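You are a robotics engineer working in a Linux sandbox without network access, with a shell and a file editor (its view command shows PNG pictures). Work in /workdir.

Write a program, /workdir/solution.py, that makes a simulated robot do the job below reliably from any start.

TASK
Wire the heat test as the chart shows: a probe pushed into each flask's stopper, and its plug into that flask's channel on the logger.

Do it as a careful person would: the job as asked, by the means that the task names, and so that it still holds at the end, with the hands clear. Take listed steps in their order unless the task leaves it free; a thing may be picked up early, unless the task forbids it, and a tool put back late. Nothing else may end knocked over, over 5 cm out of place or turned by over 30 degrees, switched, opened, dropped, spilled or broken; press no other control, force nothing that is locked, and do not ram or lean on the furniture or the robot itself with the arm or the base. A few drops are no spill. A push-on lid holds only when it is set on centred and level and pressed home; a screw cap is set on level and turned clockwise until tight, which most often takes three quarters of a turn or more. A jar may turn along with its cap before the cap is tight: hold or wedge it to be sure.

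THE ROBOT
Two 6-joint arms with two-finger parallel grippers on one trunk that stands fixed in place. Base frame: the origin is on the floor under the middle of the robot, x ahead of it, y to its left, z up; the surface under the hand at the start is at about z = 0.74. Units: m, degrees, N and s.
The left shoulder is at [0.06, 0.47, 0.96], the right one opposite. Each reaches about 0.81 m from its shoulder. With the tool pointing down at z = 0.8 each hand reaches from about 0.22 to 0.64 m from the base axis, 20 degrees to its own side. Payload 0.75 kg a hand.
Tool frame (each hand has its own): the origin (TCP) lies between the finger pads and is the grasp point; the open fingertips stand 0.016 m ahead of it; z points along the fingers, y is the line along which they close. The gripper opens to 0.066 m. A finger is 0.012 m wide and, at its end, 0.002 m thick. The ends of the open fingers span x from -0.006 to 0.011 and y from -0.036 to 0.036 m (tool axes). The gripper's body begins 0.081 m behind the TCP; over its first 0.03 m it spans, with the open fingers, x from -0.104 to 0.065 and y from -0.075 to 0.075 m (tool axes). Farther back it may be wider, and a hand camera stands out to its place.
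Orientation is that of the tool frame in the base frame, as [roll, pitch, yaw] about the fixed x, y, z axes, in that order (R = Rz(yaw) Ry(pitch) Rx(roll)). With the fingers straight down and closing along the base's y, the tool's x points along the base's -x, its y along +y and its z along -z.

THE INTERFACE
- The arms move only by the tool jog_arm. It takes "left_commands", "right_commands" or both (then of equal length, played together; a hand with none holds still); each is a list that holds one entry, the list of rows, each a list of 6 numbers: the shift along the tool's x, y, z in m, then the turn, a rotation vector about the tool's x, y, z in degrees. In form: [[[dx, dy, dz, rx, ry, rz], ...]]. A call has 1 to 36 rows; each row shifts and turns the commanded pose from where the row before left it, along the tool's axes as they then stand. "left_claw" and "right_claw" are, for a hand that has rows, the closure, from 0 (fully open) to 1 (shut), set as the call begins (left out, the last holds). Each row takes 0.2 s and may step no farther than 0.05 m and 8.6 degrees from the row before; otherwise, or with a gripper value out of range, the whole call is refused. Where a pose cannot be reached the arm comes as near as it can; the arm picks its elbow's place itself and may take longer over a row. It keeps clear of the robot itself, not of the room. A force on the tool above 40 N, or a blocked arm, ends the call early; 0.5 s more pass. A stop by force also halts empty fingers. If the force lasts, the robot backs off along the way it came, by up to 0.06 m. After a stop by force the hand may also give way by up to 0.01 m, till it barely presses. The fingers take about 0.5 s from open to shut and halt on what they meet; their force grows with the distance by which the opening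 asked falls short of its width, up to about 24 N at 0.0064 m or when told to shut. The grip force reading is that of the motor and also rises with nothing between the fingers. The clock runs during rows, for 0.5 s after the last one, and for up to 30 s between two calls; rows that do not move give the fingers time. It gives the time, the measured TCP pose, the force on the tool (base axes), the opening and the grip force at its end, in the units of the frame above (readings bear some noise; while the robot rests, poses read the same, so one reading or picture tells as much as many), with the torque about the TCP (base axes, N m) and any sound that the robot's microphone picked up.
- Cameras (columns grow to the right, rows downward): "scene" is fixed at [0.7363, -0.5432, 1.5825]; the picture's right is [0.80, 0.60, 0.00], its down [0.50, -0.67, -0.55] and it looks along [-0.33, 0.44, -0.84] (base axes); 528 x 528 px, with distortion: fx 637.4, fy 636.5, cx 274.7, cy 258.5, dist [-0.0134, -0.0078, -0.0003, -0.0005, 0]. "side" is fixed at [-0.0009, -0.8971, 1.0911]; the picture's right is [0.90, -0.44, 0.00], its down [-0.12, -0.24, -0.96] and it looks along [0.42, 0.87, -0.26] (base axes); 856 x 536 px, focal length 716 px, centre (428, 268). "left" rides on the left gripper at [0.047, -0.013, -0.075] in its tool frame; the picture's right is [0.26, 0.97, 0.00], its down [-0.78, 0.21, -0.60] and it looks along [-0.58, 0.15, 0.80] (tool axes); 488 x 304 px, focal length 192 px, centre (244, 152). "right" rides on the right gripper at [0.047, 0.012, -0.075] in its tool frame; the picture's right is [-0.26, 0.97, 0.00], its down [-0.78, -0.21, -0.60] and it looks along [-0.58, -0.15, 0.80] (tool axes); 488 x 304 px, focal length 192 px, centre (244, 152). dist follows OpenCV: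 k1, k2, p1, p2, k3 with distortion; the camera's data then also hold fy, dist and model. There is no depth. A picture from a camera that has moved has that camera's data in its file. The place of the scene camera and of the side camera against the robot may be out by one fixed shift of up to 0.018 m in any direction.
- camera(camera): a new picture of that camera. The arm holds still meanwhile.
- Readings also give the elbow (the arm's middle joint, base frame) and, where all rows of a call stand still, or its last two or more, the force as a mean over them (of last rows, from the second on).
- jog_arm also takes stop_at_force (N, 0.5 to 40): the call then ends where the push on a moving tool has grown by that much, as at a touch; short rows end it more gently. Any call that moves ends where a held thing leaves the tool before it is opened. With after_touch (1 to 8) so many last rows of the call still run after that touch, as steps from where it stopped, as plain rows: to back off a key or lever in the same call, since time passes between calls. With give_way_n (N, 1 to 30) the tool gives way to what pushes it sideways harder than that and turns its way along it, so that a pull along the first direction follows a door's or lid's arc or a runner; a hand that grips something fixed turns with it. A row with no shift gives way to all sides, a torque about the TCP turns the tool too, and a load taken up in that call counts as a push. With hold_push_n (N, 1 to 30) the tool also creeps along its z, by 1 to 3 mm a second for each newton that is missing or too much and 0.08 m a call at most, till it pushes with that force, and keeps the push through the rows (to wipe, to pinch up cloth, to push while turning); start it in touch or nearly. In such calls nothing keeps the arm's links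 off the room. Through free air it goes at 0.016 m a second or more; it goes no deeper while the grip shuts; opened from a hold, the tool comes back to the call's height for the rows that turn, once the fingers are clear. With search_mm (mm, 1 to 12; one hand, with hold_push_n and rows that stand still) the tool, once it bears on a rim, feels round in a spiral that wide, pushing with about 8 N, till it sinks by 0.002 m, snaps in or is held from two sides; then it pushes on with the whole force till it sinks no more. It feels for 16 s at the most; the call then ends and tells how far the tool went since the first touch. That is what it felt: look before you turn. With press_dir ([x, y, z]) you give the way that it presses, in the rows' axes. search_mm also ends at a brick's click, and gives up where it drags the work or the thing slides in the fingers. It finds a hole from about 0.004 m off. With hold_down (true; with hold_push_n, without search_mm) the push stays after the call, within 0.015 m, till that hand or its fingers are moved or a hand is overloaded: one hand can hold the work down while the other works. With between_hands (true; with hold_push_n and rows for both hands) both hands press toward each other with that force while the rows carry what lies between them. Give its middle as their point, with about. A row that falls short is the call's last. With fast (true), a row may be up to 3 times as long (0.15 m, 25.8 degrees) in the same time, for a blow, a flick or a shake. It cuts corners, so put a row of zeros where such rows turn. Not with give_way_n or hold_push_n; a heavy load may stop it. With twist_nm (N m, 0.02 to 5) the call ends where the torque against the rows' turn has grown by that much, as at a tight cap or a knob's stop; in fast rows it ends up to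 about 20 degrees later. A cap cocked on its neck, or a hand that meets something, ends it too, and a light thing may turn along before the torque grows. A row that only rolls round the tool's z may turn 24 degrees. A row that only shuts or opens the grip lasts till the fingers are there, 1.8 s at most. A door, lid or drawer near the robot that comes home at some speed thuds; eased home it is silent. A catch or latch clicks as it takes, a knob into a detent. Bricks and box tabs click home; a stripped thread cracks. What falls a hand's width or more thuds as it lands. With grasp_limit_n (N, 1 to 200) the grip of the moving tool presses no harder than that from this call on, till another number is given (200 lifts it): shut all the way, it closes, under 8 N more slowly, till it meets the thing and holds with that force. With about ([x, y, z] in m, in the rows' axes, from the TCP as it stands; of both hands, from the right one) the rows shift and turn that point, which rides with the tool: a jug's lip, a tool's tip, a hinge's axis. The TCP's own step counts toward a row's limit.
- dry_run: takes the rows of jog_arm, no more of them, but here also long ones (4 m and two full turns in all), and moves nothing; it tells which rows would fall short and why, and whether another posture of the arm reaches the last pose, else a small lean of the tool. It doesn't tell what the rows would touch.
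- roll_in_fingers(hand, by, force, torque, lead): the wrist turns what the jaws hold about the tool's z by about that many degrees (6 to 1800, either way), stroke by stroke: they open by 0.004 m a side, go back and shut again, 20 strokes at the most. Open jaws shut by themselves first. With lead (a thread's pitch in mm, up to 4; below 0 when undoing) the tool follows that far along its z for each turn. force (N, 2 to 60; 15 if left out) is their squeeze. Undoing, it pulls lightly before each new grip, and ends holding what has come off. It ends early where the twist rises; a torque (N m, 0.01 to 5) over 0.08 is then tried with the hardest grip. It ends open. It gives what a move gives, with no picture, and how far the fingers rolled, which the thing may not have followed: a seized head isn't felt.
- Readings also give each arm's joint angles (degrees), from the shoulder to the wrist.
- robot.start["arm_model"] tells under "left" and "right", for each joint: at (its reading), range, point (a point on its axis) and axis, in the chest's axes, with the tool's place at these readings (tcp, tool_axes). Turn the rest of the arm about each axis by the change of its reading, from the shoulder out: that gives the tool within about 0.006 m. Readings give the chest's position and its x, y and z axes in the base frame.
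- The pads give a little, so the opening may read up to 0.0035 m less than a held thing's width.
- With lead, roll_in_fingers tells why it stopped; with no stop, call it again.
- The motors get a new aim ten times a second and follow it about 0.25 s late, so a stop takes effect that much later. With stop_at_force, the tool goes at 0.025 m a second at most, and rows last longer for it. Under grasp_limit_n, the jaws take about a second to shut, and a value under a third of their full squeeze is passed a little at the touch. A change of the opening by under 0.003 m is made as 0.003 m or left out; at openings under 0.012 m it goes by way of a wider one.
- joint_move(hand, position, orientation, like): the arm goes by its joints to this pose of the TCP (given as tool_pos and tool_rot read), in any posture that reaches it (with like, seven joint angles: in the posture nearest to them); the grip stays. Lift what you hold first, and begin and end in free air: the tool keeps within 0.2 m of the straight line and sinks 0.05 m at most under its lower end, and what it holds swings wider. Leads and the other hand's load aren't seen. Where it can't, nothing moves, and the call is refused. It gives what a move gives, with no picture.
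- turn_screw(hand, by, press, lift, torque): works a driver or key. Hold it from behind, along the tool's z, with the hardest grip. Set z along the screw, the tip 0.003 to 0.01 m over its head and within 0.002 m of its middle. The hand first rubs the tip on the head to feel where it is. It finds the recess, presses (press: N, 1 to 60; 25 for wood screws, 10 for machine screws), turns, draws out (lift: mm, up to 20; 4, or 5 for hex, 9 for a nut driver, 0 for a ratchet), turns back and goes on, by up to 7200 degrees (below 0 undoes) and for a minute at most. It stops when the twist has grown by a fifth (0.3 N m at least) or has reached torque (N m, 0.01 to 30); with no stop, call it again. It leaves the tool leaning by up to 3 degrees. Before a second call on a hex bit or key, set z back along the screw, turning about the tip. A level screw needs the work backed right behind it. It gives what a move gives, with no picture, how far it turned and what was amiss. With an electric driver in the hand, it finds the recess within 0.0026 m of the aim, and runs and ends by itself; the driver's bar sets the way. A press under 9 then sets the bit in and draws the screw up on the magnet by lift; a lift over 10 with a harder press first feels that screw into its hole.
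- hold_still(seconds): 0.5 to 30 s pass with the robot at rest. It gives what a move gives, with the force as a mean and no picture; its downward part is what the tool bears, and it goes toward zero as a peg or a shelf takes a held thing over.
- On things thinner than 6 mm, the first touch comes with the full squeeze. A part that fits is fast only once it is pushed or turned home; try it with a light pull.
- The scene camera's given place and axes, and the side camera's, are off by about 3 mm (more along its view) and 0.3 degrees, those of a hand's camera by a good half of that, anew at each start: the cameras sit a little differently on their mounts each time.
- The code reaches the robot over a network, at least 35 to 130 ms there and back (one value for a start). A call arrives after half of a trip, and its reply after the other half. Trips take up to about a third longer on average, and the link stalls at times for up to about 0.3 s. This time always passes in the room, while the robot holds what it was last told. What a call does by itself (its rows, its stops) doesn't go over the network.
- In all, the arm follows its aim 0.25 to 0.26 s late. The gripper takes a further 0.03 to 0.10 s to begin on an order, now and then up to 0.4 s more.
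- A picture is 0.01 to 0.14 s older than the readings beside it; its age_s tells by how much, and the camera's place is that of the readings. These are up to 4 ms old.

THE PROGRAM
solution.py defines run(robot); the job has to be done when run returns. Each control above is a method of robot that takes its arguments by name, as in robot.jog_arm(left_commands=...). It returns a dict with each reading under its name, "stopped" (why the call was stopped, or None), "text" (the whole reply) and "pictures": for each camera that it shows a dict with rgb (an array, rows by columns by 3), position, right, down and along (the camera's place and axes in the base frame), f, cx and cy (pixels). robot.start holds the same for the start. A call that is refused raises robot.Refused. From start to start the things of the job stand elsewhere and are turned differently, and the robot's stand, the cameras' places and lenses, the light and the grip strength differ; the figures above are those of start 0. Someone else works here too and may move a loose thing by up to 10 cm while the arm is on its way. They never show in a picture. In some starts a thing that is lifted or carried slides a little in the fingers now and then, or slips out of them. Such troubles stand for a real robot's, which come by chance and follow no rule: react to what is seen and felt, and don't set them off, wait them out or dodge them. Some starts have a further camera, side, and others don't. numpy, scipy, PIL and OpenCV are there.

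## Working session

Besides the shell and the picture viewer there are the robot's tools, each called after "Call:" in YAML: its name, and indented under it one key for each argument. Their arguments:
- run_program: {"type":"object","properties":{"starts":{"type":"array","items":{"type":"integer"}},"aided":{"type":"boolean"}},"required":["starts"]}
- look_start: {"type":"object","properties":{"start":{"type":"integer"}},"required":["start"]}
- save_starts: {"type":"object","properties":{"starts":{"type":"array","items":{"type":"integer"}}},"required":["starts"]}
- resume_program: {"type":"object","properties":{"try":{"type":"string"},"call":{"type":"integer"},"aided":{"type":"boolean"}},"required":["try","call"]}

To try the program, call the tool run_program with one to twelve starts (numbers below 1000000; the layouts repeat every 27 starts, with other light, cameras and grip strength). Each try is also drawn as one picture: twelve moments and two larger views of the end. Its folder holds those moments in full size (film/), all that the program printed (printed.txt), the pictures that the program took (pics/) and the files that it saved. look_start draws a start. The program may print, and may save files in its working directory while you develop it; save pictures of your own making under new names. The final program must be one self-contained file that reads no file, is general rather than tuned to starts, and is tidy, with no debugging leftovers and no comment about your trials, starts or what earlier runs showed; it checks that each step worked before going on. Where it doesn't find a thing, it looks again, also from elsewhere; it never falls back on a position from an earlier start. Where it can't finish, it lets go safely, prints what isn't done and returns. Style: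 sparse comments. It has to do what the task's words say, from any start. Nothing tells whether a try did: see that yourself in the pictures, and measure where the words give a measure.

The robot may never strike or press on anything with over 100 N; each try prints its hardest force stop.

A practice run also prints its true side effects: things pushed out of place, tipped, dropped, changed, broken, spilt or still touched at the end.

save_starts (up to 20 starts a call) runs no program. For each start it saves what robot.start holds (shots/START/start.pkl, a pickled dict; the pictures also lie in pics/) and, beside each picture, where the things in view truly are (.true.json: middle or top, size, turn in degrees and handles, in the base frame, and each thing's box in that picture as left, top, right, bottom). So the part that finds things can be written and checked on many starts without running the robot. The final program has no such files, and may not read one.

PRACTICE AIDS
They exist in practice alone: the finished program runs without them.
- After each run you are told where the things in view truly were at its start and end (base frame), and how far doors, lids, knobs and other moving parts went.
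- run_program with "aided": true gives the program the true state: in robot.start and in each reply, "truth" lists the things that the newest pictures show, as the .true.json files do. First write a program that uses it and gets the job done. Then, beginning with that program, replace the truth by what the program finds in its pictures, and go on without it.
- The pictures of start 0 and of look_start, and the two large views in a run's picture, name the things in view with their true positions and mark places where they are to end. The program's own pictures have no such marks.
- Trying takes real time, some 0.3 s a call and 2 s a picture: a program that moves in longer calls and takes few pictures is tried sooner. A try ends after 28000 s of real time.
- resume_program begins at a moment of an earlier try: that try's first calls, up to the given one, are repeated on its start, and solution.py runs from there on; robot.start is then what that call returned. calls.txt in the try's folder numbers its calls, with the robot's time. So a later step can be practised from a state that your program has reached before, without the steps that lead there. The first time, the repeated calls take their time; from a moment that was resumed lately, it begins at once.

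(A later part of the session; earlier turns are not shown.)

```bash
cd /workdir && cat src/e_room.py src/f_grasp.py
```

```text
def box_points(low, high, step=0.014):
    """Points on the faces of a box."""
    axes = [np.linspace(a, b, max(2, int((b - a) / step) + 2)) for a, b in zip(low, high)]
    points = np.stack(np.meshgrid(*axes), -1).reshape(-1, 3)
    return points[((points == low) | (points == high)).any(1)]


BODY = np.vstack([box_points((-0.032, -0.076, -0.111), (0.037, 0.076, -0.080), 0.02),
                  box_points((-0.106, -0.022, -0.138), (-0.050, 0.022, -0.094), 0.025),
                  box_points((0.036, -0.026, -0.090), (0.064, 0.026, -0.062), 0.03),
                  box_points((-0.040, -0.040, -0.235), (0.040, 0.040, -0.120), 0.05)])


def finger_points(width):
    return np.array([(0.002 + x * (0.006 + min(0.36 * d, 0.022)), y * (width / 2 + thick), 0.016 - d)
                     for d in (0, 0.005, 0.012, 0.022, 0.035, 0.05, 0.065, 0.08) for x in (-1, 0, 1) for y in (-1, 1)
                     for thick in (0, 0.002 + min(0.5 * d, 0.036))])


def post_distance(points, top, radius):
    return np.maximum(length(points[..., :2] - top[:2]) - radius, points[..., 2] - top[2])


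def rod_distance(points, a, b, radius):
    t = np.clip((points - a) @ (b - a) / ((b - a) @ (b - a)), 0, 1)
    return length(points - a - t[..., None] * (b - a)) - radius


def parked(arm):
    return pose([0.30, 0.42 * arm.sign, 1.08], aimed(0, 0))


class Room:
    """What the hands have to keep clear of."""
    DECK_FRONT, DECK_TOP = 0.18, 0.835

    def __init__(self, arms):
        self.arms = arms
        self.table = 0.74
        self.holes = []
        self.sockets = self.marks = self.chart = None
        self.standing = []
        self.clutter = np.zeros((0, 3))
        self.views = {}

    def other(self, arm):
        return self.arms[arm is self.arms[0]]

    def logger_frame(self):
        """At the middle of the sockets; x leads away from the robot."""
        left = unit((self.sockets[0] - self.sockets[-1]) * [1, 1, 0])
        return pose(self.sockets.mean(0), np.c_[np.cross(left, Z), left, Z])

    def opening(self, kind, index):
        return (self.sockets if kind is PLUG else self.holes)[index]

    def logger_motion(self, shots, wide=False):
        return match_logger(shots, self.logger_frame(), self.marks, wide)

    def logger_distance(self, points):
        return (abs(apply(inverse(self.logger_frame()), points) - LOGGER_MIDDLE + LOGGER_HEIGHT * Z) - LOGGER_HALF).max(-1)

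    def distance(self, points):
        """From points to the nearest thing that stands on the table or belongs to the robot's stand."""
        gaps = [np.maximum(points[..., 0] - self.DECK_FRONT, points[..., 2] - self.DECK_TOP)]
        gaps += [post_distance(points, arm.kin.shoulder + 0.04 * Z, 0.085) for arm in self.arms]
        for hole in self.holes:
            gaps += [post_distance(points, hole, STOPPER_RADIUS),
                     post_distance(points, hole - 0.016 * Z, FLASK_RADIUS + 0.003)]
        gaps += [post_distance(points, self.opening(kind, index) + (kind.body + BOOT) * Z, RADIUS) for kind, index in self.standing]
        if self.sockets is not None:
            gaps.append(self.logger_distance(points))
        if self.chart is not None:
            foot, normal = self.chart
            gaps.append(np.maximum((points - foot) @ normal, points[..., 2] - foot[2] - 0.28))
        return np.min(gaps, 0)

    def in_sight(self, origin, points):
        """Whether nothing known stands between a camera and these points."""
        lines = points[..., None, :] + np.linspace(0.08, 0.85, 14)[:, None] * (origin - points)[..., None, :]
        return (self.distance(lines) > 0.004).all(-1)

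    def clearance(self, arm, q, width, load=None, alone=False):
        """The least gap around the arm, its hand and its load for each row of joint angles."""
        elbow, wrist, tool = arm.kin.joints(q + arm.calibration[:6])
        fingers = finger_points(width) if load is None else np.vstack([finger_points(width), load])
        body = apply(tool, BODY)
        points = np.concatenate([body, apply(tool, fingers)], 1)
        forearm = np.linspace(elbow, wrist, 6, axis=1)
        gaps = [self.distance(points).min(1), self.distance(forearm).min(1) - 0.04,
                body[..., 2].min(1) - self.table, points[..., 2].min(1) - self.table + 0.008]
        if not alone:
            other = self.other(arm)
            elbow, wrist, tool = other.kin.joints(other.q)
            both = np.concatenate([body[:, ::3], forearm], 1)
            gaps += [rod_distance(both, elbow, wrist, 0.08).min(1), rod_distance(both, wrist, tool[:3, 3], 0.11).min(1)]
        return np.min(gaps, 0)

    def passable(self, arm, stops, load, alone):
        """Whether a path through these joint angles stays clear, with more margin away from its ends."""
        q = np.vstack([np.linspace(a, b, 2 + int(abs(b - a).max() / (2.5 * DEG))) for a, b in zip(stops, stops[1:])])
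        gap = self.clearance(arm, q, arm.width, load, alone)
        gone = np.r_[0, np.cumsum(length(np.diff(arm.kin.tool(q)[:, :3, 3], axis=0)))]
        ends = np.minimum(gap[0] + 0.25 * np.maximum(gone - 0.1, 0), gap[-1] + 0.25 * np.maximum(gone[-1] - gone - 0.1, 0))
        return (gap > np.minimum(0.022, 0.75 * ends - 0.002)).all()

    def route(self, arm, T, load=None, tether=None, alone=False):
        """Joint angles that lead over or around what is in the way, or None; tether is a place to stay near."""
        goal = arm.solve(T)

        def detours(T):
            found = [(0, [])]
            for up in (0.04, 0.09, 0.15, 0.22, 0.3):
                for inward in (0, 0.4, 0.8):
                    p = T[:3, 3] + up * Z + inward * ([0.33, 0.3 * arm.sign, 0] - T[:3, 3] * [1, 1, 0])
                    if tether is not None:
                        slack = max(0.47, length(T[:3, 3] - tether) - 0.3 * up)
                        p = tether + unit(p - tether) * min(length(p - tether), slack)
                    q = arm.solve(pose(p, T[:3, :3]))
                    if arm.kin.room(q) > 2 * DEG and p[2] < 1.16:
                        found.append((length(p - T[:3, 3]), [q]))
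            return found

        if arm.kin.room(goal) > 0:
            routes = [(a + b, out + back + [goal]) for a, out in detours(arm.tool()) for b, back in detours(T)]
            for _, stops in sorted(routes, key=lambda route: route[0]):
                if self.passable(arm, [arm.q] + stops, load, alone):
                    return stops

    def travel(self, arm, T, load=None, tether=None):
        """Carry the hand to a pose, if need be after moving the other hand aside or going back the way it came."""
        other, stops = self.other(arm), self.route(arm, T, load, tether)
        if not stops and not other.holds():
            self.follow(other, self.route(other, parked(other)) or [], 0.035)
            stops = self.route(arm, T, load, tether)
        while not stops and arm.trail and self.clearance(arm, arm.q[None], arm.width, load) < 0.03:
            arm.move(arm.trail.pop(), 0.02)
            stops = self.route(arm, T, load, tether)
        if not stops:
            raise Trouble(f'no free way for the {arm.side} hand')
        self.follow(arm, stops, 0.035 if load is None else 0.022)

    def follow(self, arm, stops, step):
        arm.trail = [arm.q]
        for q in stops:
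            arm.move(q, step)
            arm.trail.append(q)

    def park(self, arm):
        self.travel(arm, parked(arm))

    def viewpoint(self, arm, points, used):
        """The hand pose, away from the used ones, that shows most of these points on the table; and which it shows."""
        if arm not in self.views:
            x, y, z, yaw, tilt = (v.ravel() for v in np.meshgrid(
                np.arange(0.26, 0.62, 0.07), np.arange(-0.05, 0.56, 0.075), (0.22, 0.28, 0.34),
                np.radians([-90, -45, 0, 45, 90]), np.radians([-35, -15, 10])))
            T = pose(np.c_[x, arm.sign * y, self.table + z], aimed(yaw, tilt))
            T = T[arm.kin.room(arm.solve(T)) > 10 * DEG]
            self.views[arm] = T[self.clearance(arm, arm.solve(T), arm.OPENING, alone=True) > 0.05]
        T = self.views[arm]
        cameras = T @ arm.eye()
        sights = cameras[:, None, :3, 3] - points
        shows = (length(sights) < 0.43) & (unit(sights)[..., 2] > 0.7)
        for corner in 0.036 * heading(np.arange(4) * np.pi / 2):
            local = apply(inverse(cameras), points + corner)
            shows &= arm.lens.free(arm.lens.centre + arm.lens.f * local[..., :2] / np.maximum(local[..., 2:], 1e-3))
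        view, point = np.nonzero(shows)
        shows[view, point] = self.in_sight(cameras[view, :3, 3], points[point])
        worth = (shows * (1 + 0.1 / length(sights))).sum(1) - 0.2 * abs(arm.solve(T) - arm.q).max(1)
        best = np.argsort(-worth)[:200]
        worth[best] += 100 * (self.clearance(arm, arm.solve(T[best]), arm.OPENING, alone=not self.other(arm).holds()) > 0.03)
        for earlier in used:
            worth[length(cameras[:, :3, 3] - earlier) < 0.07] = -np.inf
        return T[worth.argmax()], shows[worth.argmax()]

    def look_at(self, arm, points, used):
        """A picture of some of these points from a new side, or None; and the points that it does not show."""
        T, shown = self.viewpoint(arm, points, used)
        if not shown.any():
            return None, points[:0]
        if arm.width < arm.OPENING - 0.005:
            arm.jaws(arm.OPENING)
        self.travel(arm, T)
        shot = arm.shoot()
        used.append(shot.origin)
        return shot, points[~shown]

    def follow_logger(self, arm):
        """Bring the logger's place up to date."""
        shots, used = [], []
        for spread in (1, 1, 2, 2, 3, 3):
            points = level_sheet(LOGGER_MIDDLE, spread * LOGGER_HALF[:2], 0.03).reshape(-1, 3)
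            shot, _ = self.look_at(arm, apply(self.logger_frame(), points), used)
            shots += [shot] if shot else []
            motion = self.logger_motion(shots, spread > 1) if shot else None
            if motion is not None:
                moved = apply(motion, self.sockets)
                if length(moved - self.sockets).max() > 0.005:
                    self.sockets = moved
                return
        raise Trouble('the logger was not found')


Grasp = namedtuple('Grasp', 'tilt bank skew depth')
Hold = namedtuple('Hold', 'front axis')
Held = namedtuple('Held', 'number grasp hold')
GAPE = 0.027
SETBACK = 0.014
WORKING_TILTS = 43, 46, 40
MM = 4  # samples in a millimetre of a strip


def grasp_pose(kind, centre, axis, grasp):
    """The tool pose for a grasp, with the camera on the side of the tip; also where the part then lies in the hand."""
    tilt, bank, skew, depth = (np.asarray(v, float) for v in grasp)
    R = aimed(np.arctan2(axis[..., 1], axis[..., 0]) + np.pi + skew, -tilt, bank)
    along = np.stack([np.cos(tilt), 0 * tilt, np.sin(tilt)], -1)
    share = ramp(tilt, 0, 25 * DEG)[..., None]
    pinch = 0.016 * Z + (0.002 - 0.006 * share) * X - depth[..., None] * np.cross(along, Y)
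    setback = kind.body / 2 + share * (SETBACK - kind.body / 2)
    T = pose(centre + axis * (kind.body / 2 - setback) - (R @ pinch[..., None])[..., 0], R)
    return T, Hold(pinch + setback * along, along)


def peering(arm, T, height):
    """A pose above a grasp from which the camera sees the part between the fingers."""
    return backed_off(T, height) @ pose(-0.1 * arm.sign * height * Y)


def part_points(kind, front, axis):
    return front + np.linspace(-kind.body - BOOT, kind.pin, 9)[:, None] * axis


def grasp_choices(working):
    """Grasps that suit the insertion, or any that will do to shift a part; best first."""
    tilts, banks, skews = (WORKING_TILTS, (0, 8, 15, 21), (0, 6)) if working else (
        (-20, 0, 20, 35), (0, 10, 20, 28, 35), (0, 12, 24))
    rows = np.array([(t, b * i, s * j) for t in tilts for b in banks for s in skews
                     for i in (1, -1)[:1 + (b > 0)] for j in (1, -1)[:1 + (s > 0)]], float)
    cost = abs(rows - [tilts[0] if working else 15, 0, 0]) @ [1.5 if working else 0.3, 1.2, 1]
    tilt, bank, skew = np.radians(rows[np.argsort(cost)]).T
    depth = np.minimum((RADIUS - 0.011 * np.sin(abs(bank))) / np.cos(bank), 0.0055)
    return Grasp(tilt, bank, skew, depth), np.sort(cost)


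def plan_grasp(room, arm, kind, part, others, working, failed):
    """The cheapest grasp that is in reach and free of collision, with its cost; None if there is none."""
    grasps, cost = grasp_choices(working)
    for grasp in failed:
        cost = cost + 20 * np.exp(-(length(np.transpose(grasps[:3]) - grasp[:3]) / (12 * DEG)) ** 2)
    T, _ = grasp_pose(kind, part.centre, part.axis, grasps)
    q, above = arm.solve(T), arm.solve(peering(arm, T, 0.05))
    slack = np.minimum(arm.kin.room(q), arm.kin.room(above))
    ok = np.flatnonzero(slack > 4 * DEG)
    if not len(ok):
        return None
    gap = np.minimum(*(room.clearance(arm, joints[ok], GAPE, alone=True) for joints in (q, above)))
    cost = cost[ok] + 2000 * np.maximum(0.012 - gap, 0) + np.maximum(12 - slack[ok] / DEG, 0)
    hand = apply(T[ok], np.vstack([finger_points(GAPE), BODY]))
    for other in others:
        near = rod_distance(hand, other.centre - 0.018 * other.axis, other.centre + 0.018 * other.axis, RADIUS).min(1)
        cost += 4000 * np.maximum(0.002 - near, 0)
    cost[gap < 0.0045] = np.inf
    best = cost.argmin()
    return (Grasp(*(v[ok[best]] for v in grasps)), cost[best]) if np.isfinite(cost[best]) else None


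def lead_distance(points, part):
    """From points to the first stretch of a part's lead."""
    return rod_distance(points, part.centre - 0.03 * part.axis, part.centre - 0.2 * part.axis, 0)


def plan_place(loose, number, grasp, tether):
    """Where to lay a held part, near its old place, so that it is easy to take and leaves little slack to a tether."""
    room, arm, kind, part, others = loose.room, loose.arm, loose.kind, loose.parts[number], loose.others(number)
    x, y, angle = (v.ravel() for v in np.meshgrid(
        np.arange(0.24, 0.5, 0.02), np.arange(0.08, 0.51, 0.02), np.radians(np.arange(15, 121, 15))))
    centre, axis = np.c_[x, arm.sign * y, np.full(len(x), room.table + RADIUS)], heading(arm.sign * angle)
    spine = centre[:, None] + np.linspace(-0.04, kind.body / 2 + kind.pin, 6)[:, None] * axis[:, None]
    cost = length(centre - part.centre) + 0.02 * length(axis - part.axis) + 0.08 * length(axis - arm.sign * Y)
    cost += 10 * np.maximum(0.02 - room.distance(spine).min(1), 0)
    things = np.vstack([room.clutter] + [part_points(kind, p.centre + p.axis * kind.body / 2, p.axis) for p in others])
    if len(things):
        cost += 10 * np.maximum(0.035 - KDTree(things).query(spine)[0].min(1), 0)
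    for other in others:
        cost += 5 * np.maximum(0.025 - lead_distance(centre, other), 0)
    leads = find_leads(loose.shots, room.table)
    leads = leads[rod_distance(leads, part.centre + 0.03 * part.axis, part.centre - 0.08 * part.axis, 0.015) > 0]
    if len(leads):
        cost += 5 * np.maximum(0.02 - KDTree(leads).query(spine[:, 1:4])[0].min(1), 0)
    for place in loose.laid[number]:
        cost += 0.15 * np.exp(-(length(centre - place) / 0.05) ** 2)
    if tether is not None:
        slack = SPAN - length(centre - tether)
        cost += 20 * np.maximum(-slack, 0) + 1.3 * np.maximum(slack - 0.03, 0)
    # The springy lead may swing the part round once it is let go.
    working = Grasp(*(v[0] for v in grasp_choices(True)[0]))
    for way, swing, refusal in ((grasp, 0, np.inf), (working, 0, np.inf), (working, -25, 0.12), (working, 25, 0.12)):
        T = grasp_pose(kind, centre, axis @ turn(Z, swing * DEG), way)[0]
        slack = np.minimum(*(arm.kin.room(arm.solve(backed_off(T, up))) for up in (0, 0.05)))
        ok = (slack > 4 * DEG) & np.isfinite(cost)
        if ok.any():
            gap = room.clearance(arm, arm.solve(backed_off(T[ok], 0.015 if way is grasp else 0.003)), GAPE, alone=True)
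            cost[ok] += np.minimum(refusal, np.maximum(12 * DEG - slack[ok], 0) + 40 * np.maximum(0.014 - gap, 0))
        cost[~ok] += refusal
    return Part(centre[cost.argmin()], axis[cost.argmin()], part.score) if np.isfinite(cost.min()) else part


def plan_hold_out(room, arm, grasp, anchor):
    """A hand pose that holds a probe up with its lead drawn out from an anchor."""
    away, up, swing = (v.ravel() for v in np.radians(np.meshgrid(np.arange(95, 131, 5), np.arange(6, 31, 4), np.arange(-45, 46, 15))))
    centre = anchor + SPAN * (heading(away) * np.cos(up)[:, None] + np.sin(up)[:, None] * Z)
    T, hold = grasp_pose(PROBE, centre, heading(away + swing), grasp)
    cost = 2 * abs(away - 105 * DEG) + abs(up - 20 * DEG) + 0.3 * abs(swing)
    ok = np.flatnonzero(arm.kin.room(arm.solve(T)) > 8 * DEG)
    if len(ok):
        ok = ok[room.clearance(arm, arm.solve(T[ok]), arm.width, part_points(PROBE, *hold), alone=True) > 0.03]
    if not len(ok):
        raise Trouble('no free place to hold a probe')
    debug('hold out', centre[ok[cost[ok].argmin()]].round(2), round(cost[ok].min(), 2))
    return T[ok[cost[ok].argmin()]]


def window(profile, first, last):
    """Means over a window that runs from first to last samples ahead, along the first axis."""
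    return np.roll(ndimage.uniform_filter1d(profile, last - first + 1, 0), -((first + last + 1) // 2), 0)


def part_strip(shots, kind, hold):
    """Points of the tool frame along and across a part, and how each picture shows them."""
    strip = sheet(hold.front - (kind.body + 0.04) * hold.axis - 0.012 * Y, hold.axis, Y,
                  (kind.body + kind.pin + 0.07, 0.0241), 0.001 / MM)
    rgb = np.stack([shot.sample(apply(shot.tool, strip)) for shot in shots], 2)
    tone = ndimage.gaussian_filter(np.sqrt(rgb), (1, 1, 0, 0))
    return strip, rgb, tone, np.median(length(window(tone, 1, MM) - window(tone, -MM, -1)), -1)


def rear_rim(kind, rgb, tone, step):
    """Row and lane of a strip at which the black boot meets the body."""
    light = ndimage.uniform_filter1d(np.median(tone.max(-1), -1), 2 * MM, 1)
    cable = ndimage.maximum_filter1d(np.median(orange(rgb), -1), 3 * MM, 1)
    rim = np.minimum(window(light, MM, 5 * MM), window(light, 1, MM)) - np.maximum(
        window(light, -MM, -1), window(light, -9 * MM, -MM))
    rim = rim * (0.3 + window(cable, -17 * MM, -14 * MM))
    rim = ndimage.uniform_filter1d(rim, 5 * MM, 1)[22 * MM:58 * MM, 8 * MM:16 * MM]
    if rim.max() < 1:
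        raise Trouble(f'the {kind.name} is not seen between the fingers')
    row, lane = np.add(np.unravel_index(rim.argmax(), rim.shape), (22 * MM, 8 * MM))
    return row - MM + step[row - MM:row + MM, lane - MM:lane + MM + 1].mean(1).argmax(), lane


def rear_shift(shots, kind, hold):
    """How far a part's rear end lies behind where the hold puts it."""
    return 0.04 - rear_rim(kind, *part_strip(shots, kind, hold)[1:])[0] / MM / 1000


def along_pin(shots, kind, hold):
    """The hold, shifted and swung sideways to where the pictures show the pin."""
    strip, _, tone, _ = part_strip(shots, kind, hold)
    ridge = np.minimum(*(length(tone - np.roll(tone, k * 3 * MM, 1)) for k in (-1, 1)))
    ridge = ndimage.uniform_filter1d(np.minimum(ridge, 3).mean(-1), 2 * MM, 1)
    offset, slope, ahead = np.meshgrid(np.linspace(-2, 2, 17), np.linspace(-0.2, 0.2, 41), np.linspace(0.25, 0.85, 40) * kind.pin * 1000)
    lanes = 12 + offset + slope * (ahead + SETBACK * 1000)
    score = ndimage.map_coordinates(ridge, [(kind.body * 1000 + 40 + ahead) * MM, lanes * MM], order=1).mean(-1)
    best = (score - 0.1 * offset[..., 0] ** 2 - 10 * slope[..., 0] ** 2).argmax()
    offset, slope = offset[..., 0].flat[best] / 1000, slope[..., 0].flat[best]
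    debug('pin', round(offset * 1e3, 1), round(slope / DEG, 1), round(score.flat[best], 2))
    return Hold(hold.front + (offset + slope * SETBACK) * Y, unit(hold.axis + slope * Y))


def landmarks(shots, kind, hold):
    """Points of the tool frame in line with a held part's rear rim, front rim and tip; and whether the tip was plain."""
    strip, rgb, tone, step = part_strip(shots, kind, hold)
    row, lane = rear_rim(kind, rgb, tone, step)
    first = row + round((kind.body * 1000 - 2) * MM)
    shoulders = step[first:first + 9 * MM][:, lane + np.r_[-4 * MM:-3 * MM + 1, 3 * MM:4 * MM + 1]]
    front = first + shoulders.mean(1).argmax()
    shaft, ahead = window(tone, -4 * MM, -MM), window(tone, 2, 2 * MM)
    sides = [np.roll(shaft, k * 3 * MM, 1) for k in (-1, 1)]
    end = np.min([length(shaft - other) for other in sides + [ahead]], 0) + length(window(tone, -MM, -1) - window(tone, 1, MM))
    end = np.median(end - np.mean([length(side - ahead) for side in sides], 0), -1)
    end = ndimage.gaussian_filter(end, (0.5, 2)) * np.exp(-(np.linspace(-12, 12, end.shape[1]) / 3) ** 2)
    first = front + round(kind.pin * 600 * MM)
    end = end[first:first + round(kind.pin * 700 * MM)]
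    tip = tuple(np.add(np.unravel_index(end.argmax(), end.shape), (first, 0)))
    debug('marks', np.round(np.array([(row, lane), (front, lane), tip]) / MM - [kind.body * 1000 + 40, 12], 2).tolist(), round(end.max(), 1))
    return np.array([strip[row, lane], strip[front, lane], strip[tip]]), end.max() > 3.3


def measure_hold(shots, kind, hold):
    """Where the held part lies in the hand, starting from where it was thought to be; and whether its tip was seen."""
    eye, hold = shots[0].arm.eye()[:3, 3], along_pin(shots, kind, hold)
    marks, tip_seen = landmarks(shots, kind, hold)
    ways = np.array([hold.axis, Y, np.cross(Y, hold.axis)])

    def moved(x):
        axis = rotation(x[3] * Y) @ unit(hold.axis + x[4] * Y)
        return Hold(hold.front + x[:3] @ ways + SETBACK * (axis - hold.axis), axis)

    def misses(x, doubt):
        front, axis = moved(x)
        up = np.cross(Y, axis)
        points = np.array([front - (kind.body + 0.0003) * axis + 0.0072 * up, front + 0.0061 * up,
                           front + (kind.pin - 0.0003) * axis])
        off = np.cross(unit(points - eye), unit(marks - eye)) / [[0.02, 0.003, 0.02], [0.02, 0.005, 0.02], [doubt] * 3]
        return np.r_[off.ravel(), x / [0.004, 0.001, 0.0012, 4 * DEG, 2 * DEG]]

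    with_tip, without = (least_squares(misses, np.zeros(5), x_scale=[0.001] * 3 + [0.02] * 2, args=[doubt])
                         for doubt in (0.002, 1))
    tip_seen = tip_seen and with_tip.cost < without.cost + 6
    debug('hold', (with_tip.x[:3] * 1e3).round(1), (with_tip.x[3:] / DEG).round(1), round(with_tip.cost, 1), round(without.cost, 1), tip_seen)
    return moved((with_tip if tip_seen else without).x), tip_seen


def stands_proud(shot, kind, spot):
    """How much higher than home a part stands in the opening at a spot."""
    into_hand = inverse(shot.tool)
    return rear_shift([shot], kind, Hold(apply(into_hand, spot), into_hand[:3, :3] @ -Z))
```

```bash
cd /workdir && cat src/g_fit.py src/d_find.py
```

```text
def upright(yaw, hold):
    """The hand's orientation that points a held part straight down."""
    R = aimed(yaw, np.arctan2(hold.axis[0], hold.axis[2]))
    return rotation(np.cross(R @ hold.axis, -Z)) @ R


class Fitting:
    """Puts the part that an arm holds into the opening at a spot."""

    def __init__(self, room, arm, kind, spot, hold, tip_seen):
        self.room, self.arm, self.kind, self.spot = room, arm, kind, spot
        self.sag, self.tip_seen, self.rear = arm.sag(), tip_seen, 0
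        yaws = np.radians(np.arange(-60, 61, 5))
        R = np.array([upright(yaw, hold) for yaw in yaws])
        high, low = (arm.solve(placed(hold.front, spot + up * Z, R)) for up in (kind.pin + 0.02, 0.008))
        slack = np.minimum(arm.kin.room(high), arm.kin.room(low)) / DEG
        ok = np.flatnonzero(slack > 2)
        if not len(ok):
            raise Trouble(f'the opening for a {kind.name} is out of reach')
        gap = room.clearance(arm, low[ok], GAPE, alone=True)
        self.yaw = yaws[ok[(np.minimum(slack[ok], 25) - 0.2 * abs(yaws[ok] / DEG) + 3000 * np.minimum(gap, 0.008)).argmax()]]
        self.ahead, self.aside = heading(self.yaw), heading(self.yaw + arm.sign * np.pi / 2)
        self.take(hold)
        debug('yaw', round(self.yaw / DEG), 'slack', slack[yaws == self.yaw].round(), 'gap', gap[yaws[ok] == self.yaw])

    def take(self, hold):
        self.hold, self.tip, self.R = hold, hold.front + self.kind.pin * hold.axis, upright(self.yaw, hold)
        if not 0.007 < (hold.front - [-0.004, 0, 0.016]) @ hold.axis < self.kind.body - 0.006:
            raise Trouble(f'a {self.kind.name} has slid in the fingers')

    def where(self):
        return apply(self.arm.tool(), self.tip)

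    def local(self, v):
        return (np.array([self.ahead, self.aside, Z]) @ v * 1e3).round(1)

    def at(self, place):
        return placed(self.tip, place, self.R)

    def hovering(self):
        """A pose well above the opening."""
        T = self.at(self.spot + np.outer([0.13, 0.1, 0.07], Z) - 0.04 * self.ahead)
        return T[(self.arm.kin.room(self.arm.solve(T)) > 3 * DEG).argmax()]

    def swing_in(self, tether):
        """Come to the opening from the side of the lead's other end, so that the lead trails clear of the pin."""
        load = part_points(self.kind, *self.hold)
        for before in (0.1, 0.07):
            T = self.at(self.spot + 0.05 * Z - before * self.ahead - 0.07 * self.aside)
            stops = self.room.route(self.arm, T, load, tether)
            if stops:
                return self.room.follow(self.arm, stops, 0.022)

    def line_up(self, tether, short):
        """Hold the tip before plain ground beside the opening and measure both; None if one is in doubt."""
        shots = []
        sight = self.R @ unit(self.tip - self.arm.eye()[:3, 3])
        aside = np.sign(self.kind.beside) * (self.kind.opening[0] * 1.7 + 0.006) * self.aside
        for side, back in ((1, 0.05), (-0.9, 0.04), (1, 0.03)):
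            T = self.at(self.spot + side * aside - back * sight - short * self.kind.pin * self.ahead)
            if not shots:
                self.room.travel(self.arm, T, part_points(self.kind, *self.hold), tether)
            self.arm.glide(T)
            shots.append(self.arm.shoot())
        if not self.arm.holds():
            raise Trouble(f'a {self.kind.name} has slipped out')
        hold, tip_seen = measure_hold(shots, self.kind, self.hold)
        moved = length(hold.front + self.kind.pin * hold.axis - self.tip)
        debug('tip moved', round(moved * 1e3, 1), tip_seen, self.tip_seen)
        if tip_seen or moved > 0.003 or not self.tip_seen:
            self.take(hold)
            self.tip_seen = tip_seen
        self.rear = rear_shift(shots, self.kind, self.hold)
        near = self.spot
        if self.kind is PLUG:
            motion = self.room.logger_motion(shots)
            if motion is None:
                raise Trouble('the logger has moved')
            near = apply(motion, near)
            if length(near - self.spot) > 0.012:
                self.room.sockets, self.spot = apply(motion, self.room.sockets), near
                return None
        seen = [(shot, find_spot(shot, near, self.kind.opening, 0.009, 3)) for shot in shots]
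        debug('spots', [None if s is None else ((s - self.spot) * 1e3).round(1).tolist()[:2] for _, s in seen])
        seen = [(shot.origin, unit(spot - shot.origin)) for shot, spot in seen if spot is not None]
        if len(seen) >= 2 and self.tip_seen and moved < 0.006:
            return np.median([origin + ray * (ray @ (self.spot - origin)) for origin, ray in seen], 0)

    def press(self, axis, force, by):
        """Step down while bearing on the tip with a force; returns how far it sank."""
        arm, start = self.arm, self.where()
        T = self.at(np.r_[(start + axis)[:2] / 2, start[2] - by])
        arm.move(arm.solve(T), 0.006, self.sag + arm.sag_under(self.tip, force))
        return (start - self.where())[2]

    def tap(self, place, floor):
        """Let the tip down on a place; True if it goes on to the floor instead of bearing."""
        self.arm.glide(self.at(place + 0.008 * Z))
        self.arm.settle(self.at(place + 0.005 * Z), self.tip, 0.0015, 2)
        self.sag, pressed = self.arm.sag(), 0
        while pressed < (0.005 if self.arm.force[2] > 5 else 0.01) and self.where()[2] > floor:
            height = self.where()[2] - 0.0018
            self.arm.glide(self.at(np.r_[place[:2], height]), 0.004)
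            pressed = max(0, pressed + self.where()[2] - height)
        debug('tap', self.local(self.where() - place), self.arm.force)
        return self.where()[2] <= floor

    def lift_off(self):
        self.arm.relax(self.sag)
        self.arm.glide(self.at(self.where() + 0.005 * Z))

    def find_mouth(self, spot):
        """Touch down beside the opening, and see from there where the tip has to go; None if the part has shifted."""
        if self.tap(spot + self.kind.beside * self.aside - 0.06 * self.kind.pin * self.ahead, spot[2] - 0.008):
            self.lift_off()
            return None
        level, shot = self.where()[2], self.arm.shoot()
        self.lift_off()
        sight = unit(spot - shot.origin)
        mouth = find_spot(shot, spot + sight * (level - spot[2]) / sight[2], self.kind.opening, 0.005, 3)
        shift = rear_shift([shot], self.kind, self.hold) - self.rear
        debug('mouth', None if mouth is None else self.local(mouth - spot), 'shift', round(shift * 1e3, 1))
        return mouth if abs(shift) < 0.0015 else None

    def feel_for(self, mouth, doubt):
        """Tap where the opening is likeliest, ruling out each place that bears; True once the tip is in."""
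        spring = (0.0007 + 0.022 * self.kind.pin) * unit((self.arm.kin.shoulder - mouth) * [1, 1, 0])
        points, floor = level_sheet(mouth, 0.007, 0.00025), mouth[2] - self.kind.play
        chance = np.exp(-(length(points - mouth - np.mean([spring] + self.arm.offsets, 0)) / doubt) ** 2)
        for _ in range(6):
            place = points.reshape(-1, 3)[ndimage.gaussian_filter(chance, 3).argmax()]
            self.tap(place, floor)
            for force in (5, 6, 7, 8):
                if floor < self.where()[2] < mouth[2] - 0.3 * self.kind.play and length((self.where() - place)[:2]) < 0.003:
                    self.press(self.where(), -force * Z, self.kind.play / 2)
                    debug('  chamfer', self.local(self.where() - mouth))
            debug('  aim', self.local(place - mouth), 'at', self.local(self.where() - mouth))
            if length((self.where() - place)[:2]) > 0.0045:  # the part has turned in the fingers
                self.lift_off()
                return False
            if self.where()[2] <= floor:
                self.spot = place
                self.arm.offsets.append(((place + self.where()) / 2 - mouth) * [1, 1, 0])
                return True
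            chance *= 1 - 0.85 * np.exp(-(length((points - (place + self.where()) / 2)[..., :2]) / 0.0011) ** 4)
            self.lift_off()
        return False

    def enter(self, tether):
        """Get the tip into the opening, whose place is then known."""
        for short, doubt in zip((0.12, 0.12, 0.02, 0.22, 0.12), (0.0019, 0.0028, 0.0022, 0.0036, 0.0028)):
            spot = self.line_up(tether, short)
            mouth = None if spot is None else self.find_mouth(spot)
            if mouth is not None and self.feel_for(mouth, doubt):
                return
        raise Trouble(f'a {self.kind.name} did not find its opening')

    def push(self):
        """Push straight down, rocking the part when it sticks; True if it snapped home."""
        force, sunk, snapped = 3, 0.002, False
        for step in range(70):
            rock = 0.4 * max(force - 7, 0) * heading(self.yaw + np.pi + 2.4 * step)
            sunk = self.press(self.spot, rock - force * Z, np.clip(1.5 * sunk, 0.001, 0.005))
            force = max(0, force + 3 - 1200 * sunk)
            short = self.where()[2] - self.spot[2] + self.kind.pin
            debug('  push', self.local(self.where() - self.spot), self.arm.force, round(force), (rotation_vector(self.arm.tool()[:3, :3] @ self.R.T) / DEG).round(1), self.arm.snapped)
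            if length((self.where() - self.spot)[:2]) > 0.008:
                self.lift_off()
                raise Trouble(f'a {self.kind.name} went past its opening')
            if snapped or short < -0.005 or force > (17 if short < 0.001 else 27) or length(self.arm.force) > 32:
                break
            snapped = self.arm.snapped
        return snapped or self.arm.snapped

    def let_go(self):
        """Open the fingers and draw them back from around the standing part."""
        self.arm.relax(self.sag)
        self.arm.jaws(GAPE)
        self.arm.glide(shifted(self.arm.tool(), 0.004 * Z - 0.03 * self.ahead))
        self.arm.glide(shifted(self.arm.tool(), 0.01 * Z - 0.04 * self.ahead), 0.02)

    def seat(self):
        """Push the part home and let go; take a new grip and push again while it stands proud."""
        snapped, before = False, np.inf
        for _ in range(4):
            snapped |= self.push()
            self.let_go()
            self.arm.jaws(self.arm.OPENING)
            try:
                proud = stands_proud(self.arm.shoot(), self.kind, self.spot)
            except Trouble:
                if snapped:
                    return True
                raise
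            debug('seat', snapped, round(proud * 1e3, 1))
            if proud < 0.0015 + 0.0006 * snapped or (snapped and before - 0.001 < proud < 0.004):
                return True
            before = proud
            T = self.at(self.spot + (proud - self.kind.pin) * Z)
            self.arm.jaws(GAPE)
            self.arm.glide(shifted(T, 0.002 * Z - 0.025 * self.ahead))
            self.arm.glide(T)
            self.arm.settle(T, self.hold.front, 0.001)
            self.sag = self.arm.sag()
            self.arm.jaws(0)
        self.let_go()
        return False


def ramp(value, low, high):
    return np.clip((value - low) / (high - low), 0, 1)


def orange(rgb):
    r, g, b = np.moveaxis(rgb + 4, -1, 0)
    return np.minimum(ramp((r - g) / (r + g), 0.0, 0.16), ramp((g - b) / (g + b), 0.04, 0.16))


def green(rgb):
    r, g, b = np.moveaxis(rgb + 4, -1, 0)
    return (g > 1.2 * r) & (g > 1.08 * b)


def redness(rgb):
    return np.log((rgb[..., 0] + 15) / (rgb[..., 1] + 15))


def paleness(rgb):
    return np.log(np.maximum(rgb.min(-1), 40) + 15)


# An opening is a dark spot of the first radius, with plain ground at the second.
SOCKET, HOLE = (0.007, 0.0115), (0.002, 0.008)
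Kind = namedtuple('Kind', 'name body pin play tone opening beside')
PROBE = Kind('probe', 0.036, 0.050, 0.007, redness, HOLE, -0.0085)
PLUG = Kind('plug', 0.030, 0.014, 0.002, paleness, SOCKET, 0.0052)
RADIUS, BOOT = 0.0075, 0.012
SPAN = 0.53  # from a probe to its plug, with the lead just slack
FLASK_HEIGHT, FLASK_PITCH, FLASK_RADIUS, STOPPER_RADIUS = 0.192, 0.066, 0.029, 0.017
LOGGER_HEIGHT, SOCKET_PITCH, SOCKETS = 0.050, 0.038, 6
LOGGER_MIDDLE, LOGGER_HALF = np.array([0.035, 0, 0]), np.array([0.061, 0.126, LOGGER_HEIGHT])

Part = namedtuple('Part', 'centre axis score')


def peaks(score, least, apart):
    """Indices of the local maxima, best first."""
    top = (score == ndimage.maximum_filter(score, apart)) & (score > least)
    return np.argwhere(top)[np.argsort(-score[top])]


def find_parts(shot, kind, centre, half):
    """Probes or plugs that lie at the height of centre, within half of it."""
    step = 0.002
    points = level_sheet(centre, np.asarray(half) + 0.03, step)
    steep = (shot.origin[2] - centre[2]) / length(points - shot.origin) > 0.6
    tone = kind.tone(shot.sample(points))
    cable = ndimage.maximum_filter(orange(shot.sample(points)), 29) > 0.2
    offsets = np.dstack(np.mgrid[-16:17, -16:17]) * step
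    angles = np.radians(np.arange(0, 180, 10))
    scores = []
    for angle in angles:
        along, across = offsets @ heading(angle)[:2], offsets @ heading(angle + np.pi / 2)[:2]
        end = abs(along) - kind.body / 2
        ends, flanks = (abs(end - 0.008) < 0.0035) & (abs(across) < 0.008), (end < 0) & (abs(abs(across) - 0.0125) < 0.002)
        body, *around = (cv2.filter2D(tone, -1, (zone / zone.sum()).astype(np.float32)) for zone in (
            (end < -0.001) & (abs(across) < 0.0065), ends & (along > 0), ends & (along < 0),
            flanks & (across > 0), flanks & (across < 0)))
        scores.append(body - np.sort(around, 0)[2:].mean(0))
    parts = []
    for i, j in peaks(np.max(scores, 0) * steep * cable * shot.sees(points), 0.12, 9)[:20]:
        part = fit_part(shot, kind, points[i, j], angles[np.argmax([score[i, j] for score in scores])])
        if part and (abs(part.centre - centre)[:2] < half).all():
            parts.append(part)
    return distinct(parts)


def silhouettes(shot, points, centre, axis, rods):
    """How much of each point of a level plane is hidden by each rod (middle, half length, radius) on an axis."""
    frame = np.array([axis, np.cross(Z, axis)])
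    along, across = frame @ (points - centre).T
    sight = shot.origin - points
    lean, roll = frame @ (sight / sight[:, 2:]).T
    narrow = 1 / np.hypot(1, roll)
    blur = 0.0003 + 0.4 * length(shot.origin - centre) / shot.f
    covers = []
    for middle, half, radius in rods:
        cap = abs(lean) * narrow * np.sqrt(np.maximum(radius ** 2 - (across * narrow) ** 2, 0))
        beyond = abs(along - lean * roll * across * narrow ** 2 - middle) - half - cap
        covers.append(expit(-beyond / blur) * expit((radius - abs(across) * narrow) / blur))
    return covers


def end_signs(shot, end, way, body, stub):
    """How plainly one end of a body shows a cable, a black boot and a long steel pin."""
    side = np.cross(Z, way)
    rgb = shot.sample(sheet(end + (BOOT + 0.002) * way - 0.006 * side, way, side, (0.0325, 0.0125), 0.001))
    cable = orange(rgb) * ramp((rgb[..., 0] - rgb[..., 2]) / max(body.max(), 150), 0.1, 0.25)
    pale = paleness(rgb)
    steel = ramp(pale - pale[:, [2, 10]].max(1, keepdims=True), 0.05, 0.3) * ramp(rgb[..., 2] / (rgb[..., 0] + 1), 0.55, 0.75)
    return ((cable[:9] * ramp(abs(np.arange(-6, 7)), 8, 3)).max(1).mean(), ramp(stub.max() / body.max(), 0.5, 0.3),
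            steel[:, 5:8].max(1).mean())


def fit_part(shot, kind, centre, angle):
    """Fit a part's outline to a candidate; None if it has not the shape, the colour and the cable."""
    half = kind.body / 2
    rods = (0, half, RADIUS), (-half - 0.006, 0.006, 0.003), (half + 0.006, 0.006, 0.003)

    def shapes(x):
        body, *stubs = silhouettes(shot, points[seen], centre + [x[0], x[1], 0], heading(angle + x[2]), rods)
        stubs = [stub * (1 - body) for stub in stubs]
        return np.column_stack([body, *stubs, 1 - body - sum(stubs)])

    def misses(x):
        cover = shapes(x)
        return tone - cover @ np.linalg.solve(cover.T @ cover + 1e-6 * np.eye(4), cover.T @ tone)

    for _ in range(2):
        axis, side = heading(angle), heading(angle + np.pi / 2)
        points = sheet(centre - (half + 0.012) * axis - 0.013 * side, axis, side, (2 * half + 0.0245, 0.0265), 0.001)
        seen = shot.sees(points)
        if seen.sum() < 600:
            return None
        rgb = shot.sample(points)
        tone = kind.tone(rgb)
        if kind is PROBE:  # leads have its colour, but are thinner
            tone = ndimage.grey_opening(tone, 9, mode='constant', cval=-9)
        rgb, tone = rgb[seen], tone[seen]
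        x = least_squares(misses, np.zeros(3), x_scale=[0.001, 0.001, 0.05], method='lm', max_nfev=30).x
        fit, (body, *stubs, ground) = 1 - misses(x).var() / tone.var(), np.linalg.lstsq(shapes(x), rgb, None)[0].clip(1)
        if fit < 0.45 or length(x[:2]) > 0.01:
            return None
        centre, angle = centre + [x[0], x[1], 0], angle + x[2]
    axis, side = heading(angle), heading(angle + np.pi / 2)
    if not shot.sees(centre + np.outer([-1, 0, 1], axis) * (half + 0.003)).all():
        return None
    cable, boot, pin = np.transpose([end_signs(shot, centre + half * way, way, body, stub) for way, stub in zip((-axis, axis), stubs)])
    rear = cable * (1 - pin) * (0.3 + 0.7 * boot)
    marked = np.maximum(boot, pin[::-1])[rear.argmax()]
    core = kind.tone(shot.sample(sheet(centre - 0.012 * axis - 0.005 * side, axis, side, (0.0245, 0.0105), 0.001)))
    weakest, usual = np.percentile(core, [8, 70]) - kind.tone(ground)
    coloured = orange(body) > 0.7 if kind is PROBE else body.min() > 0.72 * body.max()
    if coloured and usual > 0.2 and weakest / usual > 0.85 - 0.3 * marked and fit > 0.55 and rear.max() > 0.15:
        score = fit ** 2 * min(np.ptp(rear), 0.4) * (0.6 + 0.4 * marked) / length(centre - shot.origin)
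        return Part(centre, axis * (1 - 2 * rear.argmax()), score)


def distinct(parts):
    """Each part once, from its best view."""
    kept = []
    for part in sorted(parts, key=lambda part: -part.score):
        if all(rod_distance(part.centre, p.centre - 0.02 * p.axis, p.centre + 0.02 * p.axis, 0.011) > 0 for p in kept):
            kept.append(part)
    return kept


def find_clutter(shots, table):
    """Points of the table top that are covered by something wider than a lead."""
    points = level_sheet(np.array([0.38, 0, table]), (0.2, 0.62), 0.005)
    covered = ~green(np.nan_to_num(mosaic(shots, points)))
    return points[ndimage.binary_opening(covered, np.ones((6, 6)))]


def find_leads(shots, table):
    """Points of the table top on which a picture shows a lead."""
    points = level_sheet(np.array([0.38, 0, table + 0.002]), (0.2, 0.62), 0.003)
    return points[np.any([looks_down_on(shot, points) & (orange(shot.sample(points)) > 0.8) for shot in shots], 0)]


def spot_score(rgb, step, inner, outer, spare=0):
    """How much darker a disc is than the darkest part of a ring around it, some spare twelfths aside."""
    grey = ndimage.gaussian_filter(np.nan_to_num(rgb.mean(-1)), 0.4 * inner / step)
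    ring = np.sort([np.roll(grey, np.round(heading(a)[:2] * outer / step).astype(int), (0, 1))
                    for a in np.arange(12) * np.pi / 6], 0)[spare]
    return (ring - grey) / (ring + 30)


def find_spot(shot, near, size, reach, spare=0):
    """The middle of a socket or stopper hole close to a point and at its height; None if unseen."""
    step = size[1] / 20
    points = level_sheet(near, reach + 1.5 * size[1], step)
    seen = shot.sees(points)
    rgb = np.where(seen[..., None], shot.sample(points), 255 if spare else 0)
    score = spot_score(rgb, step, *size, spare) * (length(points - near) < reach) * seen
    if score.max() < 0.12:
        return None
    spot = points.reshape(-1, 3)[score.argmax()]
    grey = rgb.mean(-1)
    for _ in range(3):
        away = length(points - spot)
        ring, disc = seen & (abs(away - size[1]) < step), away < size[0]
        if not ring.any() or seen[disc].mean() < 0.9:
            return None
        bright, dark = np.median(grey[ring]), np.percentile(grey[disc], 30)
        if bright < dark + 5:
            return None
        weight = ramp(grey, 0.75 * bright + 0.25 * dark, 0.4 * bright + 0.6 * dark) * (away < size[0] + 0.002)
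        if size is SOCKET:
            weight[away < 0.6 * size[0]] = 1
        spot = np.tensordot(weight, points, 2) / weight.sum()
    return spot


def looks_down_on(shot, points):
    return (length(points - shot.origin) < 0.45) & (unit(shot.origin - points)[..., 2] > 0.45) & shot.sees(points)


def triangulate(shots, near, size, reach):
    """A spot's place from all pictures that show it."""
    for radius in (reach, reach / 2):
        seen = [(shot.origin, find_spot(shot, near, size, radius)) for shot in shots if looks_down_on(shot, near)]
        seen = np.array([pair for pair in seen if pair[1] is not None])
        if len(seen) < 2:
            return near
        origins, rays = seen[:, 0], unit(seen[:, 1] - seen[:, 0])
        across = np.eye(3) - rays[:, :, None] * rays[:, None]
        sharp = weight = (0.2 / length(near - origins)) ** 2
        for _ in range(8):
            A = across * weight[:, None, None]
            point = np.linalg.solve(A.sum(0) + 1e-3 * np.eye(3), (A @ origins[..., None]).sum(0)[:, 0] + 1e-3 * near)
            weight = sharp / (1 + (length((across @ (point - origins)[..., None])[..., 0]) / 0.001) ** 2)
        near = point
    return near


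def find_sockets(shots, centre, half):
    """The logger's row of sockets, from left to right; None if it is not there."""
    step = 0.002
    points = level_sheet(centre, half, step)
    score = spot_score(mosaic(shots, points), step, *SOCKET)
    score = ndimage.maximum_filter(np.clip(score, 0, 1), 2).astype(np.float32)
    along = (np.arange(SOCKETS) - (SOCKETS - 1) / 2) * SOCKET_PITCH
    best, sockets = 0.25, None
    for angle in np.radians(np.arange(-135, -45, 1.5)):
        row = np.outer(along, heading(angle))
        each = np.array([np.roll(score, -np.round(p[:2] / step).astype(int), (0, 1)) for p in row])
        total = (each.mean(0) + each.min(0)) / 2
        if total.max() > best:
            best, sockets = total.max(), points.reshape(-1, 3)[total.argmax()] + row
    debug('socket row', best)
    return None if sockets is None else np.array([triangulate(shots, p, SOCKET, 0.014) for p in sockets])


def top_marks(shots, frame, half):
    """Print and edges on the plane of the logger's top, and where that plane is seen."""
    points = apply(frame, level_sheet(LOGGER_MIDDLE, half, 0.002).reshape(-1, 3)).reshape(-1, round(half / 0.001), 3)
    grey = np.log(mosaic(shots, points, 3).max(-1) + 40)
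    seen = np.isfinite(grey) & (np.min([length(points - shot.origin) for shot in shots], 0) < 0.45)
    fine, coarse = (ndimage.gaussian_filter(np.where(seen, grey, 0), s) / (ndimage.gaussian_filter(1.0 * seen, s) + 1e-6) for s in (0.8, 3))
    return (np.tanh((fine - coarse) / 0.1) * seen).astype(np.float32), seen.astype(np.float32)


def match_logger(shots, frame, marks, wide):
    """The motion that takes the logger from a frame to where these pictures show its marks; None if they do not."""
    image, seen = top_marks(shots, frame, 0.4 if wide else 0.26)
    offsets = level_sheet(np.zeros(3), len(marks) * 0.001, 0.002)
    best, motion = 0.0, None
    for angle in np.radians(np.arange(-100, 101, 2) if wide else np.arange(-40, 41, 2)):
        back = offsets @ turn(Z, angle)
        mask = (abs(back) < LOGGER_HALF + 0.004).all(-1).astype(np.float32)
        turned = mask * ndimage.map_coordinates(marks, np.moveaxis(back - offsets[0, 0], -1, 0)[:2] / 0.002, order=1)
        both, own, other = (cv2.matchTemplate(a, b, cv2.TM_CCORR) for a, b in ((image, turned), (seen, turned ** 2), (image ** 2, mask)))
        floor = 0.1 * (turned ** 2).sum()
        score = both / np.sqrt((own + floor) * (other + floor))
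        if score.max() > best:
            shift = np.r_[np.unravel_index(score.argmax(), score.shape) - np.array(score.shape) // 2, 0] * 0.002
            best, motion = score.max(), pose(LOGGER_MIDDLE + shift, turn(Z, angle)) @ pose(-LOGGER_MIDDLE)
    debug('logger', round(best, 2), motion is None or ((apply(motion, LOGGER_MIDDLE) - LOGGER_MIDDLE)[:2] * 1e3).round(), motion is None or round(rotation_vector(motion[:3, :3])[2] / DEG))
    if best > 0.4 or (best > 0.2 and length(motion[:3, 3]) < 0.015):
        return frame @ motion @ inverse(frame)


def longest_row(spots, pitch):
    """The most spots that stand in a straight line, one pitch apart."""
    rows = [[]]
    for a, b in combinations(spots, 2):
        gaps, row = KDTree(spots).query(a + np.outer(np.arange(round(length(b - a) / pitch) + 1), pitch * unit(b - a)))
        rows += [spots[row]] * bool(gaps.max() < 0.009)
    return max(rows, key=len)


def find_flasks(shots, centre, half):
    """The holes in the plain grey stoppers, as several pictures agree on them."""
    step = 0.001
    points = level_sheet(centre, half, step)
    away = length(np.dstack(np.mgrid[-13:14, -13:14]))
    top = ((away > 5) & (away < 13)).astype(np.float32)
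    total, views = 0, 0.5
    for shot in shots:
        weight = looks_down_on(shot, points) * np.minimum(0.25 / length(points - shot.origin), 1) ** 2
        if weight.any():
            rgb = shot.sample(points)
            grey = rgb.mean(-1)
            mean, square, colour = (cv2.filter2D(v, -1, top / top.sum()) for v in (grey, grey ** 2, np.ptp(rgb, axis=-1)))
            rough = np.sqrt(np.maximum(square - mean ** 2, 0)) / (mean + 1)
            score = np.clip(spot_score(rgb, step, *HOLE) - 1.5 * rough, 0, 0.2) * (colour < 0.25 * mean)
            total, views = total + weight * ndimage.maximum_filter(score, 5), views + weight
    score = ndimage.gaussian_filter(total / views + np.zeros(points.shape[:2]), 1.5)
    debug('holes', [float(score[i, j].round(3)) for i, j in peaks(score, 0.01, 81)[:8]])
    spots = np.array([points[i, j] for i, j in peaks(score, 0.06, 41)[:12]])
    return [triangulate(shots, spot, HOLE, 0.008) for spot in longest_row(spots, FLASK_PITCH)]
```

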